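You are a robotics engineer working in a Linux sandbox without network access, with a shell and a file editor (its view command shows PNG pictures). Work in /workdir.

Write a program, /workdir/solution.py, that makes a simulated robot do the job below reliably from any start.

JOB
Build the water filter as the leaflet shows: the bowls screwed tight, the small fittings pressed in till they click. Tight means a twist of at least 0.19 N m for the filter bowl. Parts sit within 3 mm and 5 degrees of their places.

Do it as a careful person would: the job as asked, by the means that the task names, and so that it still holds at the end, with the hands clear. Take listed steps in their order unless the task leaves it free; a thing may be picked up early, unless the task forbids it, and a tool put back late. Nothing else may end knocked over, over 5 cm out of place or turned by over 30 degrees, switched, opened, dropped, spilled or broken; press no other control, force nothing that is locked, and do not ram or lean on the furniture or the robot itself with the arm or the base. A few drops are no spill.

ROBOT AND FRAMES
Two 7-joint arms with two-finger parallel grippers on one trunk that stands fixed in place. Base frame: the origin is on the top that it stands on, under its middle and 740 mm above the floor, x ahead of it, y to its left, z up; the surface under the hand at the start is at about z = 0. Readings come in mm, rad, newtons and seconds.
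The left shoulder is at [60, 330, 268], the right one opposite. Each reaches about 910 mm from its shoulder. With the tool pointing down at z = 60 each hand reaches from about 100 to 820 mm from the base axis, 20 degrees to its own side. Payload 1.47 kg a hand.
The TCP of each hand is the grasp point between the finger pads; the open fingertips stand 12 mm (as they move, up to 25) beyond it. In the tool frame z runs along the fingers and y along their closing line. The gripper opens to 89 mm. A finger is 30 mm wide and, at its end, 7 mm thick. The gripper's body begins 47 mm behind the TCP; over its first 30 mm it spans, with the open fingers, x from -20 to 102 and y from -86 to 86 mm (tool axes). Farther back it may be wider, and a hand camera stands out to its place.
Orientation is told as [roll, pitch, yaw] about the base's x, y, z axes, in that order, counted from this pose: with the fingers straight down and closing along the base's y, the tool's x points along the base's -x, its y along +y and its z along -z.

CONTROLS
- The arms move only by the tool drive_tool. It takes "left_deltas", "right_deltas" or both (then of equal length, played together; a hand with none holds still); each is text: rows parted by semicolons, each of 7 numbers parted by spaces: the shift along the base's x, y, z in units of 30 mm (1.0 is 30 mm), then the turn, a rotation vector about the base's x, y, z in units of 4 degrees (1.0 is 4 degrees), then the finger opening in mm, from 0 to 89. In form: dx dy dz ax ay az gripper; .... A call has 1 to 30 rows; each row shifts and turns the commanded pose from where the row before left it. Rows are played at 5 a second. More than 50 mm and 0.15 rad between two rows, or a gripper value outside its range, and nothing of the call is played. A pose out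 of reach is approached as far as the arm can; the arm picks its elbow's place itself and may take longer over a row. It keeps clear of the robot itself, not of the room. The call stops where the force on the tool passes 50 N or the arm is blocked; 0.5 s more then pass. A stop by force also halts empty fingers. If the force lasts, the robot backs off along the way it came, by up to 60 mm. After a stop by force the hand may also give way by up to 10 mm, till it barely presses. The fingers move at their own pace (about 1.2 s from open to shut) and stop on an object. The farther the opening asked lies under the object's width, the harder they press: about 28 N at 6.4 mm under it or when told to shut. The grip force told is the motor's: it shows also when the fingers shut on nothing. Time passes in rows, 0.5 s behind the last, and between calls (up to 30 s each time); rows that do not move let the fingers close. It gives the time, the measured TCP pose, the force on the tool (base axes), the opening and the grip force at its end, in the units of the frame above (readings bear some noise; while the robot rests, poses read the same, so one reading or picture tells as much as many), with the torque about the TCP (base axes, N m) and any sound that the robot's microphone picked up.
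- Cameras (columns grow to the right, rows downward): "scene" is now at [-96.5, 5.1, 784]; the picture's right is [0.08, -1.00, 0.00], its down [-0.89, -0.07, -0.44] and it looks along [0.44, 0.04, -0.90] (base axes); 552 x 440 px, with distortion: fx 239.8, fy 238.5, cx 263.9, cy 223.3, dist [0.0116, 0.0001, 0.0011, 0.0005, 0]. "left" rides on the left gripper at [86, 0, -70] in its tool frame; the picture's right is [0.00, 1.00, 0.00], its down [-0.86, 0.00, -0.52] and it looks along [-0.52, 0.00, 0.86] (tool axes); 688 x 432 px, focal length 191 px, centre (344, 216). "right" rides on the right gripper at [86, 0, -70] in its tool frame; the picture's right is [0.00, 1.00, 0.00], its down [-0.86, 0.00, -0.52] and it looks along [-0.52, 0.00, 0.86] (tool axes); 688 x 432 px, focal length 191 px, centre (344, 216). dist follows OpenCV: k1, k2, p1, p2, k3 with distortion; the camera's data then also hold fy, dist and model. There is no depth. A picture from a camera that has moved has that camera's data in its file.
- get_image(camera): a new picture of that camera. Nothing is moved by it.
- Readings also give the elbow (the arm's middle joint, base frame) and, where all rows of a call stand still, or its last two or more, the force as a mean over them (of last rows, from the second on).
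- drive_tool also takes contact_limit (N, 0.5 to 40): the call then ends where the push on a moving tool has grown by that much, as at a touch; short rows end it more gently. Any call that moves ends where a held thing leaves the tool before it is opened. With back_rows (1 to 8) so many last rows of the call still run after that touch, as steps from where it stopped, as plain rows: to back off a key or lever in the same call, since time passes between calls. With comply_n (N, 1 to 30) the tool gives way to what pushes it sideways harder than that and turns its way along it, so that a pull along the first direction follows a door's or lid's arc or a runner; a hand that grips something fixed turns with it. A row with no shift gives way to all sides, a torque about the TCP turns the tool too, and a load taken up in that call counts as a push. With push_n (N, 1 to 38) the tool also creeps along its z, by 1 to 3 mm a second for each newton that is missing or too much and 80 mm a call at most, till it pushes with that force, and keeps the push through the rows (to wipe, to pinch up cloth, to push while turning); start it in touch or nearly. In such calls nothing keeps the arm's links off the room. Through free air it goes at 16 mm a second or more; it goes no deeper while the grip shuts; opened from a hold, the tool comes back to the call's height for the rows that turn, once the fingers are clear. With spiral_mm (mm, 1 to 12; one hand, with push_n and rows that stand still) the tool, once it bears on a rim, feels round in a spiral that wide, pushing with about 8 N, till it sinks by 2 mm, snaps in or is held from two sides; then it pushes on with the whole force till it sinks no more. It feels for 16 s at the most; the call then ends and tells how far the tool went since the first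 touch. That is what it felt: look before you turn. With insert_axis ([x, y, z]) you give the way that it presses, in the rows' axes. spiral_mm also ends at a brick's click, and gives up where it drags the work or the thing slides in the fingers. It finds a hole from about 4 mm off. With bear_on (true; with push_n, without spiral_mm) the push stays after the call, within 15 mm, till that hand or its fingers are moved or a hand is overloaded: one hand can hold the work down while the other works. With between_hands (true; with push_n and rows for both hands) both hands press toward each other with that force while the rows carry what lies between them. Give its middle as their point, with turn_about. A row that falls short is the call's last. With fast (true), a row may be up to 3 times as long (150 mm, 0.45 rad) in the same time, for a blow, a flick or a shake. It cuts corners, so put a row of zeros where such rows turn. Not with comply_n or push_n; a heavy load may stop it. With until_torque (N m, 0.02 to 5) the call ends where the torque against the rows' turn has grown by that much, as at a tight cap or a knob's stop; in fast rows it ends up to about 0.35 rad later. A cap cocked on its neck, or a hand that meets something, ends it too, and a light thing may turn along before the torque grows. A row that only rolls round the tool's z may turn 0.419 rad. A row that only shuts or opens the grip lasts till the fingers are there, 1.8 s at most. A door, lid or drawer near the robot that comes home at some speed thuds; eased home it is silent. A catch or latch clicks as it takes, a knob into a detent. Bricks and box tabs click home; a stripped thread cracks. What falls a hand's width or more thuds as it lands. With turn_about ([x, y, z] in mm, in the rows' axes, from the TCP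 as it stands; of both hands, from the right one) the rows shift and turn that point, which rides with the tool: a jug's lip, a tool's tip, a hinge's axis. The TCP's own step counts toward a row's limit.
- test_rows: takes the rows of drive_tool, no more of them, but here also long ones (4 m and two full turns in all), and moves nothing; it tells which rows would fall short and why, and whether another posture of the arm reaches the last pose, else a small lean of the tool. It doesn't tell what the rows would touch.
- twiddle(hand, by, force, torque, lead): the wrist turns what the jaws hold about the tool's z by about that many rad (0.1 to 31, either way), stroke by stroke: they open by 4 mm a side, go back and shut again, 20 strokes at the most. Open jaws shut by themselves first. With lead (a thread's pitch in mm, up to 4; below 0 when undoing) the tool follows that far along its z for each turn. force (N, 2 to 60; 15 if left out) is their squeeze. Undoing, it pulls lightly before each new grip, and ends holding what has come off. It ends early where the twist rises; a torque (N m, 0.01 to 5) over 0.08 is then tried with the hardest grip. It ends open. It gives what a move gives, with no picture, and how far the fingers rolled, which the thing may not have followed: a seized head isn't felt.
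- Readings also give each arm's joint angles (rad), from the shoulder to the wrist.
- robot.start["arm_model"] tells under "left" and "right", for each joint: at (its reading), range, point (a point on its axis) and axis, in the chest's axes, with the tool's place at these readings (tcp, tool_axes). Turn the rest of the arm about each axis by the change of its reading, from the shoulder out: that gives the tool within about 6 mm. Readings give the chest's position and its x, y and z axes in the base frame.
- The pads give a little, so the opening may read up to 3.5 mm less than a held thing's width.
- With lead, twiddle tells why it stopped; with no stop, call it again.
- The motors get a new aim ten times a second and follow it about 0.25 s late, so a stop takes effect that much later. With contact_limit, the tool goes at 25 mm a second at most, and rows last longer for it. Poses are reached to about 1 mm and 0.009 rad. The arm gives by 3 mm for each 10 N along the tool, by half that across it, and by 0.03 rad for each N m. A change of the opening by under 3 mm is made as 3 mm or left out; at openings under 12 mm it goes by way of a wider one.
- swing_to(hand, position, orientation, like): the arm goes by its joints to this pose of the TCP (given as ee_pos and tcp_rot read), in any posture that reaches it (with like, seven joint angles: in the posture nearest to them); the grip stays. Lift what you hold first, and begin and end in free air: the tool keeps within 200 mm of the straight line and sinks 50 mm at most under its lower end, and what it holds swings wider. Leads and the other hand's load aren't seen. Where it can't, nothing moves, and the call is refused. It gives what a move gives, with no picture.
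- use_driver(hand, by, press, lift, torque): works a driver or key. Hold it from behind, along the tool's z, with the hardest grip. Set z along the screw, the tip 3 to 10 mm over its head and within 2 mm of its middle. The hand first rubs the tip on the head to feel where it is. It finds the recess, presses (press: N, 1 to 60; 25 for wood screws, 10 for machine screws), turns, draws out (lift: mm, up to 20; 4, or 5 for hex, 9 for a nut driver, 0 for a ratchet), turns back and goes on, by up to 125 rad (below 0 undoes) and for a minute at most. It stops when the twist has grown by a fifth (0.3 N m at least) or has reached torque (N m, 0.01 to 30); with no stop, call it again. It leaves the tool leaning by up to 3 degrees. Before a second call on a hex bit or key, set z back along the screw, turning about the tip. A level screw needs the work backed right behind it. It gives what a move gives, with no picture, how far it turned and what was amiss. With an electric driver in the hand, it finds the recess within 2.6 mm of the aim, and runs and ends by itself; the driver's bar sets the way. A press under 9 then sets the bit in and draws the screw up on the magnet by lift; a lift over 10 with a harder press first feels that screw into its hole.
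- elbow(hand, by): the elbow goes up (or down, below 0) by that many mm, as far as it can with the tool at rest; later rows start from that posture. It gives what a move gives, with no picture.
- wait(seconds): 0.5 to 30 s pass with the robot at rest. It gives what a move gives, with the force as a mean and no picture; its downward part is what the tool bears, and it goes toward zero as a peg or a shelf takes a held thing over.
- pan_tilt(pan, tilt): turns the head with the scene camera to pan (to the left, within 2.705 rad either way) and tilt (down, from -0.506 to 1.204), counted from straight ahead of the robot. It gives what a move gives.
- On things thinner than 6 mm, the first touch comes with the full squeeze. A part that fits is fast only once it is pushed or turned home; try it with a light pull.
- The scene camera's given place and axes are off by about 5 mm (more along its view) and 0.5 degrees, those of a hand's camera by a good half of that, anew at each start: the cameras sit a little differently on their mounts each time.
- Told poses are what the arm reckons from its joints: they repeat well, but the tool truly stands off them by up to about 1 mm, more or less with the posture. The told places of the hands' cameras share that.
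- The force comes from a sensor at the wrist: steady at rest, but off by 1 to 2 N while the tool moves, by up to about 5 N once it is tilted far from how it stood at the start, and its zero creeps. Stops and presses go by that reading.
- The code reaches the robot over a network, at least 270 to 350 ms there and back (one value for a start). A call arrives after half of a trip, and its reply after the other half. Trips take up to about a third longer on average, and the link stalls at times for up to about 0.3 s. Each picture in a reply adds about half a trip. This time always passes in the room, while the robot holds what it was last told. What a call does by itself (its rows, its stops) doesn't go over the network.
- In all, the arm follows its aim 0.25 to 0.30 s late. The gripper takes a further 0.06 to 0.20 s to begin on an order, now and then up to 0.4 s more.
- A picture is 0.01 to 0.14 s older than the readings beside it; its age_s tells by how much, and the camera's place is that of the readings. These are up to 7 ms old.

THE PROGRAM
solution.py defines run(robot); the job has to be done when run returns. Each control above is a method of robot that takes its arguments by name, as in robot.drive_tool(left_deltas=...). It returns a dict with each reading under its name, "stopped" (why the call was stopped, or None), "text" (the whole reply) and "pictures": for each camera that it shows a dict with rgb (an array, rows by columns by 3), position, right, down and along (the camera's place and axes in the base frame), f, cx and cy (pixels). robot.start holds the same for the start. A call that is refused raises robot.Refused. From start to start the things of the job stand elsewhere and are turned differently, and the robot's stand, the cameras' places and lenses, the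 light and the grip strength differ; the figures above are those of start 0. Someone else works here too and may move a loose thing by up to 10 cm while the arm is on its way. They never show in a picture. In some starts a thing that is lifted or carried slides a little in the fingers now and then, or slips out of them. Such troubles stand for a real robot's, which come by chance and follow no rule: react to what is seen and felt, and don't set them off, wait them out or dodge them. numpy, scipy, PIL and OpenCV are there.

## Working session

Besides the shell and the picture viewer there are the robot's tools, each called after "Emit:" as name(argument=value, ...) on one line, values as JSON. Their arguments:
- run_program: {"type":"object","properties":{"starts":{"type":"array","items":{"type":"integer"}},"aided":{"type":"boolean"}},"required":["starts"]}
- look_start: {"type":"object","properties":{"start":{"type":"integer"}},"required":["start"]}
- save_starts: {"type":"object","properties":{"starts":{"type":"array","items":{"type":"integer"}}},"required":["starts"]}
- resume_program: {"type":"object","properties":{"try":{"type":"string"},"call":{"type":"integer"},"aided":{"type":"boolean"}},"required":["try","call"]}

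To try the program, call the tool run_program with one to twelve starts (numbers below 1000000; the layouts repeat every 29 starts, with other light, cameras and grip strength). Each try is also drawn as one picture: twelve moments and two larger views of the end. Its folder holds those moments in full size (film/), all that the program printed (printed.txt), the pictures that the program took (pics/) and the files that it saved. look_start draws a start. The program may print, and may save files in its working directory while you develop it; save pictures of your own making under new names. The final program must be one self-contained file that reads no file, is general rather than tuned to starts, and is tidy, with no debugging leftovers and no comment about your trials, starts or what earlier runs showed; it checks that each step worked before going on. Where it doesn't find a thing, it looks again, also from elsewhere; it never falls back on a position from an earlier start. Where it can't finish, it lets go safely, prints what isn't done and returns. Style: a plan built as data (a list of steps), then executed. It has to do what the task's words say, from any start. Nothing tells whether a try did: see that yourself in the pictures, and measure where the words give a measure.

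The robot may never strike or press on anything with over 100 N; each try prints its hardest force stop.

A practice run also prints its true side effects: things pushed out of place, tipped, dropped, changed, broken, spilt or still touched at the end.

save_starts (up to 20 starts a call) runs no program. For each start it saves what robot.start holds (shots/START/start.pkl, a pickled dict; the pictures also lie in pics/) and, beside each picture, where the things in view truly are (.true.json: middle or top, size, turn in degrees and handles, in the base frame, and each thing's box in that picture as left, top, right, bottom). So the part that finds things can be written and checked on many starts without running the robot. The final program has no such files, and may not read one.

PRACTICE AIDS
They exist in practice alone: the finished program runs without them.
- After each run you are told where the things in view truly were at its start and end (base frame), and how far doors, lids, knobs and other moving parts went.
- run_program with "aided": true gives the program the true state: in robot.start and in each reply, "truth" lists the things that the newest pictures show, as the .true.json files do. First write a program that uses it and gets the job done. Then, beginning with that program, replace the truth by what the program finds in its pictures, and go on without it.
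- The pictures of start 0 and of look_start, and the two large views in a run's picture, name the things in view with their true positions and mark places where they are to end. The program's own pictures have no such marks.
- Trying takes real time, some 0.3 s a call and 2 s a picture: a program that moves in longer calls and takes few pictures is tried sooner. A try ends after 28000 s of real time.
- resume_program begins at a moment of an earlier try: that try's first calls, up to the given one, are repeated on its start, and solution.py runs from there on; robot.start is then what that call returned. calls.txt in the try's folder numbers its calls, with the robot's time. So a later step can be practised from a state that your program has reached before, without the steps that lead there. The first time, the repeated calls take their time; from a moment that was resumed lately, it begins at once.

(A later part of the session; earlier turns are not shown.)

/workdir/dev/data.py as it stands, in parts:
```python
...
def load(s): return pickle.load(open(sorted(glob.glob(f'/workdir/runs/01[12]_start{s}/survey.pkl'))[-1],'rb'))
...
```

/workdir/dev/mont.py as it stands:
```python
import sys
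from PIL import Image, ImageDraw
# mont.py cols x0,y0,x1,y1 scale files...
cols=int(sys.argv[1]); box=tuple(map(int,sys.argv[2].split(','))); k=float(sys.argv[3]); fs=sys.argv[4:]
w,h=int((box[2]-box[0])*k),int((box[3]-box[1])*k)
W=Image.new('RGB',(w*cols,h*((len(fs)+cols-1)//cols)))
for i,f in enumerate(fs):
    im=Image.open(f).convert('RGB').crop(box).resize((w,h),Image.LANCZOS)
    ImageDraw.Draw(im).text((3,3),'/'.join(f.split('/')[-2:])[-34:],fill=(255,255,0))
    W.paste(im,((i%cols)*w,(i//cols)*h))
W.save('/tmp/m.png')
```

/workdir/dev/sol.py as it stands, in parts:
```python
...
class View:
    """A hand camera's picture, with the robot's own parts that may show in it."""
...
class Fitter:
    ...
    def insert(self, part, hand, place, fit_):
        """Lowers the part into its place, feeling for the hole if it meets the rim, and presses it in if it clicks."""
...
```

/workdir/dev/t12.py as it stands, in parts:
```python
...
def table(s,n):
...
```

```bash
cd /workdir && cat runs/013_start0/printed.txt | tail -40; tail -30 runs/013_start0/log.txt | cut -c1-330; echo; tail -25 runs/013_start22/printed.txt; ls runs/013_start0 runs/013_start0/pics runs/013_start22/pics | head -120
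```

```text
[35] MOVE black cartridge right 30>30@-120 cam up w 35.0 [424. 386.   8.] -> [246. 139.  50.] final t69 cpu29
[40]   recheck 0.97/100 [-0.5  0.2  0.4][ 0.3 -0.2 -1.5] err[0.7 0.7 0.5] tilt0/0
[43]   recheck 0.97/112 [0.1 0.1 0.4][ 0.3 -0.3 -1.5] err[0.8 0.8 0.5] tilt0/0
[46]   grip gap 34.7 off [-0.1  1.3  0.2] F [ 0.7 -1.6  0.3]
[50]   in_hand 0.86/61 [-0.7  0.   0. ][-0.1  1.1 -0. ] err[ 0.3  0.7 -0.5] tilt1/0
[50]   sight 0.79/631 [ 0.5 -0.1  0.3][0.  0.  0.1]
[53]   in_hand 0.82/42 [ 0.6  0.1 -0.1][-0.1  0.4 -0. ] err[ 1.2  0.5 -0.5] tilt0/1
[53]   sight 0.79/680 [ 0.3 -0.3  0.2][0.  0.  0.1]
[56]   down [0.3 1.1 2. ] F [ 1.8 -1.4  0.8] gap 34.7 []
[59] MOVE white cartridge right 52>38@-150 cam up w 35.0 [  89. -134.   17.] -> [246. 224.  51.] final t139 cpu31
[64]   recheck 0.90/94 [-0.1 -0.8 -0.2][-0.  -0.1  0. ] err[-0.8 -0.5  0.2] tilt90/90
[67]   recheck 0.78/115 [-0.   0.1 -0.1][0.  0.5 0.1] err[-0.8 -0.4  0.2] tilt90/90
[70]   grip gap 33.9 off [-0.5 -0.   0.1] F [0.8 1.7 0.6]
[72] Traceback (most recent call last):
  File "/workdir/dev/harness.py", line 73, in run
    try: sol.run(spy)
         ~~~~~~~^^^^^
  File "/workdir/dev/sol.py", line 1603, in run
    advance(fitter, todo, 0.0)
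    ~~~~~~~^^^^^^^^^^^^^^^^^^^
  File "/workdir/dev/sol.py", line 1586, in advance
    home = fitter.carry_out(part, move, step.fitting if final else IN_A_HOLDER if bench.in_holder(move.goal) else ON_A_TOP)
  File "/workdir/dev/sol.py", line 1483, in carry_out
    hand.travel(*move.across)
    ~~~~~~~~~~~^^^^^^^^^^^^^^
  File "/workdir/dev/sol.py", line 909, in travel
    raise Trouble(f"the {self.name} hand did not arrive: {reply['stopped']}")
sol.Trouble: the right hand did not arrive: stopped in row 7 (right hand): the held thing left the tool; the commanded pose is now the measured one

62 t146 swing_to right  p[ 146.3 -136.4  105.8] r[ 0.3 51.8 -3. ] F[1.  1.7 0.3] M[-0.15, 0.06, 0.21] gap88.9/0.1 dq0.01 
63 t148 wait  {'seconds': 0.5} 
64 t0 get_image  {'camera': 'right'} 
####   recheck 0.90/94 [-0.1 -0.8 -0.2][-0.  -0.1  0. ] err[-0.8 -0.5  0.2] tilt90/90
65 t150 drive_tool right  rows5 g51.0 p[ 146.7 -138.4   69.1] r[ 0.  52.4 -2.7] F[0.7 1.8 0.4] M[-0.16, 0.01, 0.22] gap50.7/0.1 
66 t152 wait  {'seconds': 0.5} 
67 t0 get_image  {'camera': 'right'} 
####   recheck 0.78/115 [-0.   0.1 -0.1][0.  0.5 0.1] err[-0.8 -0.4  0.2] tilt90/90
68 t153 drive_tool right  rows1 g51.0 p[ 146.5 -137.2   69.1] r[ 0.  52.3 -2.7] F[0.9 1.7 0.3] M[-0.15, 0.05, 0.21] gap50.7/0.0 
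69 t156 drive_tool right {'contact_limit': 5.0} rows12 g51.0 p[ 146.5 -137.4   30. ] r[ 0.1 51.9 -2.6] F[0.8 1.7 0.5] M[-0.15, 0.02, 0.22] gap50.7/0.1 
70 t159 drive_tool right  rows1 g27.0 p[ 146.3 -137.5   30.1] r[ 1.  51.9 -1.9] F[0.8 1.7 0.6] M[-0.15, 0.01, 0.21] gap33.9/27.3 
####   grip gap 33.9 off [-0.5 -0.   0.1] F [0.8 1.7 0.6]
71 t160 drive_tool right {'contact_limit': 12.0} rows4 g27.0 p[ 146.1 -137.8   46.3] r[ 1.  51.9 -1.9] F[ 0.7  1.7 -0.1] M[-0.15, 0.02, 0.2] gap33.9/27.9 
72 t162 drive_tool right  rows27 g27.0 p[ 147.  -137.2  200.5] r[-0.4 51.7 -3.3] F[0.7 1.9 0. ] M[-0.16, 0.07, 0.22] gap27.3/0.1 stopped in row 7 (right hand): the held thing left the tool; the commanded pose is now the measured one
#### Traceback (most recent call last):
  File "/workdir/dev/harness.py", line 73, in run
    try: sol.run(spy)
         ~~~~~~~^^^^^
  File "/workdir/dev/sol.py", line 1603, in run
    advance(fitter, todo, 0.0)
    ~~~~~~~^^^^^^^^^^^^^^^^^^^
  File "/workdir/dev/sol.py", line 1586, in advance
    home = fitter.carry_out(part, move, step.fitting if final else IN_A_HOLDER if bench.in_holder(move.goal) else ON_A_TOP)
  File "/workdir/dev/sol.py", line 1483, in carry_out
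    hand.travel(*move.across)
    ~~~~~~~~~~~^^^^^^^^^^^^^^
  File "/workdir/dev/sol.py", line 909, in travel
    raise Trouble(f"the {self.name} hand did not arrive: {reply['stopped']}")
sol.Trouble: the right hand did not arrive: stopped in row 7 (right hand): the held thing left the tool; the commanded pose is now the measured one


[53]   sight 0.80/1119 [ 1.2  0.  -0.1][ 0.  0. -0.]
[56]   down [ 0.3 -0.5  0.5] F [-0.1 -1.1  0.5] gap 34.8 []
[59] MOVE white cartridge right 30>60@150 cam up w 35.0 [ 38. -97.  17.] -> [196.  73.  52.] final t137 cpu35
[63]   recheck 0.68/76 [-0.2 -2.7 -0.1][0.  0.2 0. ] err[-1.2 -1.9  0.3] tilt90/90
[66]   recheck 0.87/119 [0.6 1.2 0. ][ 0.  -0.7  0.5] err[-0.7 -0.6  0.5] tilt91/90
[69]   grip gap 33.6 off [-0.  -0.4 -0.9] F [-0.3  0.   0.1]
[73]   in_hand 0.20/77 0.27/96 [ 8.2 -0.4  1.3][ 0.  -1.5  0. ] err[-3.   1.2 -8.6] tilt2/180
[73] Traceback (most recent call last):
  File "/workdir/dev/harness.py", line 73, in run
    try: sol.run(spy)
         ~~~~~~~^^^^^
  File "/workdir/dev/sol.py", line 1603, in run
    advance(fitter, todo, 0.0)
    ~~~~~~~^^^^^^^^^^^^^^^^^^^
  File "/workdir/dev/sol.py", line 1586, in advance
    home = fitter.carry_out(part, move, step.fitting if final else IN_A_HOLDER if bench.in_holder(move.goal) else ON_A_TOP)
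  File "/workdir/dev/sol.py", line 1484, in carry_out
    place, held = self.line_up(part, move, held, fit_.entry)
                  ~~~~~~~~~~~~^^^^^^^^^^^^^^^^^^^^^^^^^^^^^^
  File "/workdir/dev/sol.py", line 1449, in line_up
    held = self.in_hand(hand, part, held, view)
  File "/workdir/dev/sol.py", line 1429, in in_hand
    raise Trouble(f"the {part.name} is not seen between the fingers")
sol.Trouble: the white cartridge is not seen between the fingers

runs/013_start0:
calls.txt
film
film.png
log.txt
notes.pkl
pics
printed.txt
sol_copy.py
solution.py
state_0.pkl
state_59.pkl

runs/013_start0/pics:
000_left.json
000_left.png
000_right.json
000_right.png
000_scene.json
000_scene.png
011_left.json
011_left.png
015_left.json
015_left.png
019_left.json
019_left.png
023_left.json
023_left.png
032_right.json
032_right.png
037_right.json
037_right.png
041_right.json
041_right.png
045_right.json
045_right.png
052_right.json
052_right.png
055_right.json
055_right.png
065_right.json
065_right.png
068_right.json
068_right.png
082_right.json
082_right.png
085_right.json
085_right.png

runs/013_start22/pics:
000_left.json
000_left.png
000_right.json
000_right.png
000_scene.json
000_scene.png
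012_left.json
012_left.png
017_left.json
017_left.png
021_left.json
021_left.png
025_left.json
025_left.png
034_right.json
034_right.png
039_right.json
039_right.png
043_right.json
043_right.png
047_right.json
047_right.png
052_right.json
052_right.png
056_right.json
056_right.png
065_right.json
065_right.png
068_right.json
068_right.png
081_right.json
081_right.png
084_right.json
084_right.png
093_right.json
093_right.png
```

```bash
cd /workdir && head -30 runs/013_start0/calls.txt | cut -c1-200; echo ...; tail -22 runs/013_start0/calls.txt | cut -c1-200; python3 dev/mont.py 2 0,0,688,432 1 runs/013_start22/pics/084_right.png runs/013_start22/pics/093_right.png runs/013_start0/pics/085_right.png runs/013_start0/pics/055_right.png
```

```text
1 2.6 s swing_to
2 4.6 s swing_to
3 7.0 s swing_to
4 8.8 s swing_to
5 10.5 s swing_to
6 13.7 s swing_to
7 16.9 s swing_to
8 18.2 s wait
9 18.6 s get_image
10 24.2 s swing_to
11 25.5 s wait
12 25.8 s get_image
13 30.3 s swing_to
14 31.7 s wait
15 32.0 s get_image
16 34.2 s swing_to
17 35.5 s wait
18 35.8 s get_image
19 38.4 s swing_to
20 40.4 s swing_to
21 43.1 s swing_to
22 46.9 s swing_to
23 49.8 s swing_to
24 51.1 s wait
25 51.5 s get_image
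26 54.6 s swing_to
27 57.5 s swing_to
28 58.9 s wait
29 59.2 s get_image
30 63.8 s swing_to
...
51 126.2 s drive_tool
52 127.5 s wait
53 127.8 s get_image
54 129.7 s drive_tool
55 130.8 s drive_tool
56 134.2 s drive_tool
57 135.7 s drive_tool
58 137.4 s drive_tool
59 138.9 s drive_tool
60 141.5 s drive_tool
61 144.0 s swing_to
62 146.4 s swing_to
63 147.7 s wait
64 148.0 s get_image
65 150.1 s drive_tool
66 151.5 s wait
67 151.8 s get_image
68 153.1 s drive_tool
69 156.4 s drive_tool
70 158.6 s drive_tool
71 160.2 s drive_tool
72 162.3 s drive_tool
```

View /tmp/m.png

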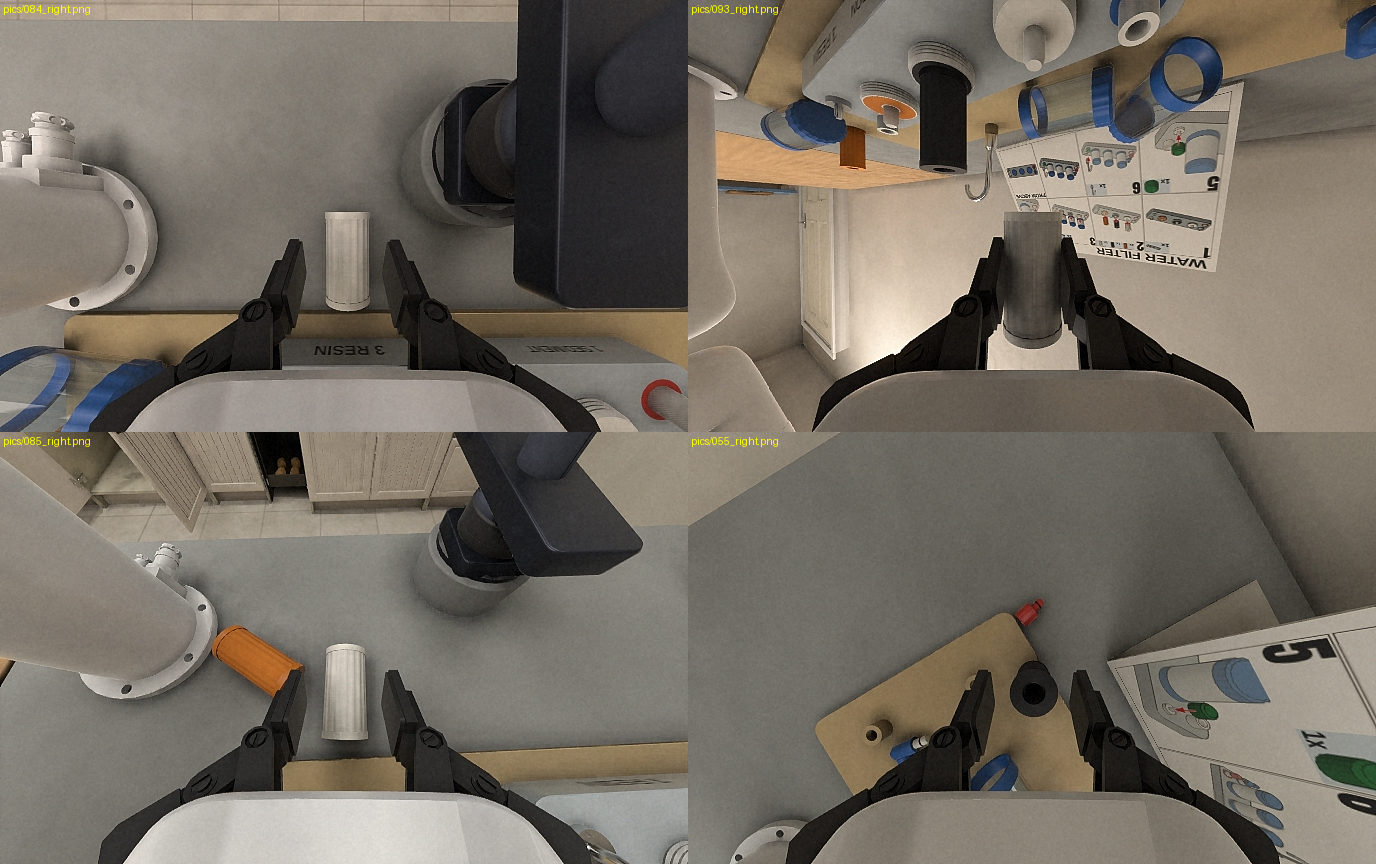

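View /workdir/runs/013_start0/film.png

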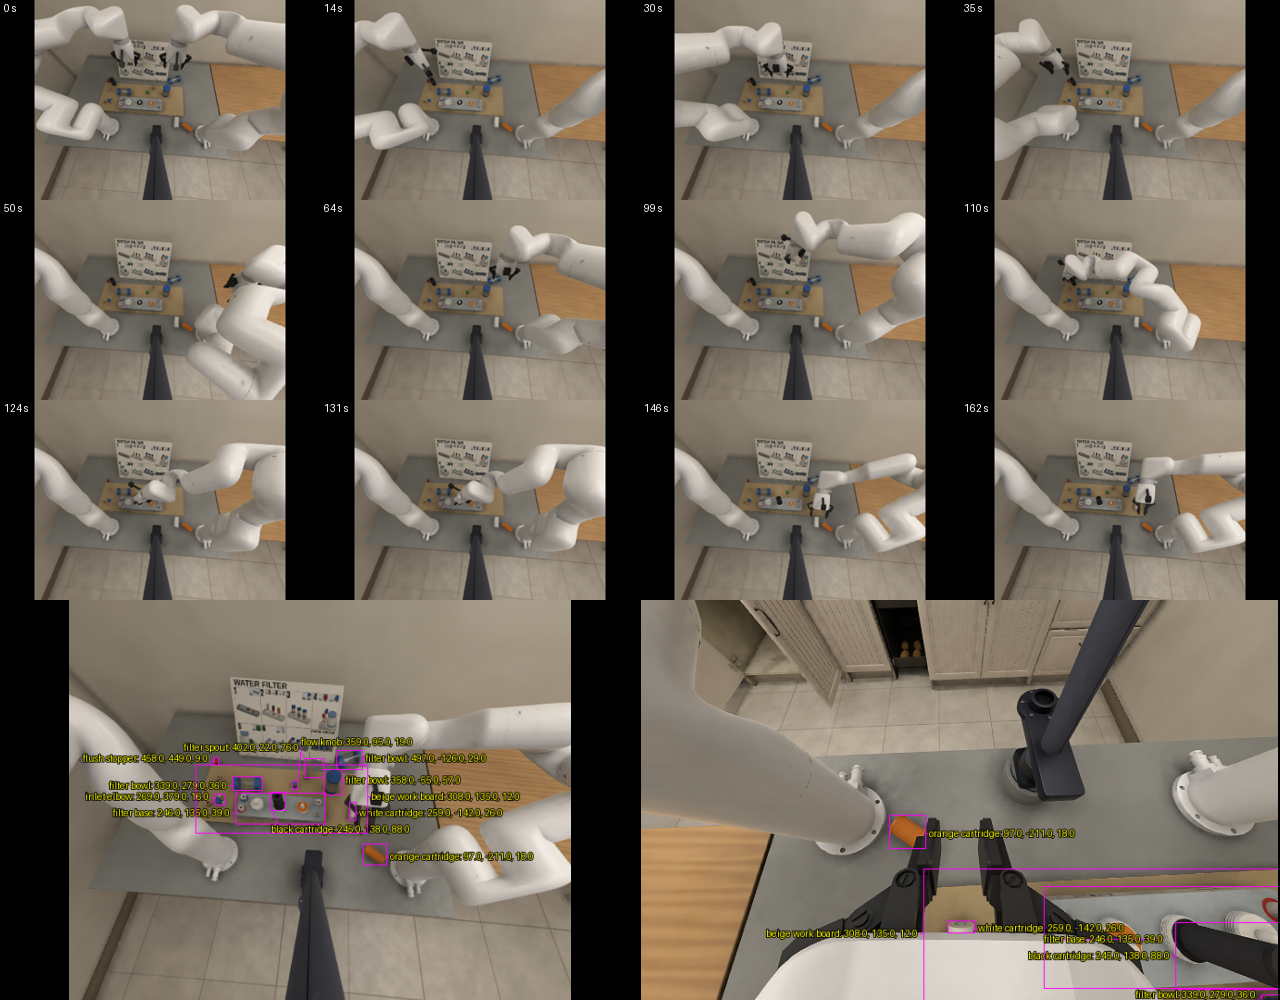

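```bash
cd /workdir && cat dev/data.py | head -40; cat > dev/rec.py <<'E'
import sys,pickle,glob,json,os,re
sys.path.insert(0,'/workdir/dev')
import numpy as np, cv2
import sol
from sol import *
import harness
def pics(run):
    calls=[int(l.split()[0]) for l in open(f'{run}/calls.txt') if 'get_image' in l]
    files=sorted((f for f in glob.glob(f'{run}/pics/*.png') if not os.path.basename(f).startswith('000_')),key=lambda f:int(os.path.basename(f).split('_')[0]))
    return dict(zip(calls[-len(files):],files))
def picture(f):
    d=json.load(open(f[:-4]+'.json')); d['rgb']=cv2.imread(f)[...,::-1].copy(); return d
def notes(run):
    out=[]; f=open(f'{run}/notes.pkl','rb')
    while True:
        try: out.append(pickle.load(f))
        except EOFError: return out
E
python3 -c "
import sys; sys.path.insert(0,'dev')
from rec import *
for r in ('runs/013_start0','runs/013_start22'):
    for n,f in pics(r).items():
        p=picture(f); v=View(p,np.eye(4),None); print(n,f[-14:],v.table.round(), p['rgb'][400:425,300:380].mean((0,1)).round())
print(p.keys())
"
```

```text
from sol import *
import pickle,glob
np.set_printoptions(precision=2,suppress=True,linewidth=190)
STARTS=[0,1,3,4,6,7,12,13,18,19,21,22]
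def load(s): return pickle.load(open(sorted(glob.glob(f'/workdir/runs/01[12]_start{s}/survey.pkl'))[-1],'rb'))
def cam(P): return pose(P['position'],np.column_stack([P['right'],P['down'],P['along']]))
def toolof(v): r=v['read'];h=v['hand']; return pose(r[h+'_ee_pos'],tool_turn(*r[h+'_tcp_rot']))
def truths(d):
    th={}
    for v in d['views']:
        for t in v['truth']: th[(t['name'],tuple(t['centre']))]=t
    return list(th.values())
def proj(C,pts):
    q=apply(inverse(C),np.atleast_2d(pts)); return q[:,:2]/q[:,2:]*191.2+(344,216),q[:,2]
TABLE=block((-200,800),(-700,750),(-20,0),GREY)
def mkview(v,arms=None,mount=CAMERA_MOUNT,told=False):
    T=cam(v['P'])@inverse(CAMERA_MOUNT) if told else toolof(v); r=v['read']
    rob=(fingers(r[v['hand']+'_finger_gap'])+PALM[:2]).at(T)
    w=View(v['P'],T@mount,rob); w.tool=T; w.hand=v['hand']; return w
def show(view,own,scene,reach=3,K=4,pad=12,size=None):
    own=own[own.colours!=GLASS]; e=view.edges(own,scene,reach)
    uv,_=view.project(own.skin(10)); c=(uv.max(0)+uv.min(0))/2; r=(uv.max(0)-uv.min(0)).max()/2+pad
    if size: K=size/(2*r)
    M=np.array([[K,0,K*(r-c[0])],[0,K,K*(r-c[1])]]); n=size or int(2*r*K)
    im=cv2.warpAffine(view.rgb,M,(n,n),flags=cv2.INTER_CUBIC)
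    if e:
        for p,q,f in zip(view.project(e.points)[0],e.pixels,e.found):
            a=tuple((M@[*p,1]).round().astype(int)); b=tuple((M@[*q,1]).round().astype(int))
            if f: cv2.line(im,a,b,(255,0,255),1)
            cv2.circle(im,a,1,(0,255,0) if f else (255,0,0),-1)
    return im
def tile(ims,cols,name='/tmp/m.png'):
    ims=list(ims)+[ims[0]*0]*(-len(ims)%cols)
    cv2.imwrite(name,np.vstack([np.hstack(ims[k:k+cols]) for k in range(0,len(ims),cols)])[:,:,::-1])
9 s/011_left.png [120. 115. 104.] [134. 125. 111.]
12 s/015_left.png [130. 126. 116.] [155. 148. 140.]
15 s/019_left.png [121. 117. 107.] [143. 133. 118.]
18 s/023_left.png [121. 115. 105.] [137. 127. 112.]
25 /032_right.png [144. 140. 130.] [184. 172. 157.]
29 /037_right.png [117. 116. 108.] [143. 139. 132.]
32 /041_right.png [135. 134. 126.] [141. 132. 118.]
35 /045_right.png [144. 141. 133.] [159. 148. 132.]
40 /052_right.png [108. 105.  96.] [140. 133. 120.]
43 /055_right.png [106. 104.  95.] [139. 132. 119.]
50 /065_right.png [135. 133. 124.] [162. 156. 143.]
53 /068_right.png [123. 121. 113.] [146. 140. 128.]
64 /082_right.png [140. 136. 124.] [224. 220. 215.]
67 /085_right.png [134. 130. 121.] [217. 214. 208.]
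9 s/012_left.png [108. 103.  95.] [126. 115. 103.]
13 s/017_left.png [127. 119. 108.] [152. 144. 136.]
16 s/021_left.png [126. 119. 108.] [139. 128. 114.]
19 s/025_left.png [111. 104.  94.] [119. 109.  96.]
26 /034_right.png [148. 141. 129.] [186. 170. 155.]
30 /039_right.png [146. 137. 126.] [161. 151. 140.]
33 /043_right.png [153. 146. 135.] [156. 144. 127.]
36 /047_right.png [144. 137. 127.] [150. 136. 120.]
40 /052_right.png [96. 90. 81.] [137. 125. 110.]
43 /056_right.png [104.  98.  88.] [149. 137. 122.]
50 /065_right.png [123. 116. 107.] [152. 138. 122.]
53 /068_right.png [134. 128. 118.] [162. 147. 129.]
63 /081_right.png [164. 151. 135.] [185. 177. 170.]
66 /084_right.png [134. 127. 118.] [160. 153. 147.]
73 /093_right.png [144. 135. 121.] [97. 89. 79.]
dict_keys(['position', 'right', 'down', 'along', 'f', 'cx', 'cy', 'age_s', 'rgb'])
```

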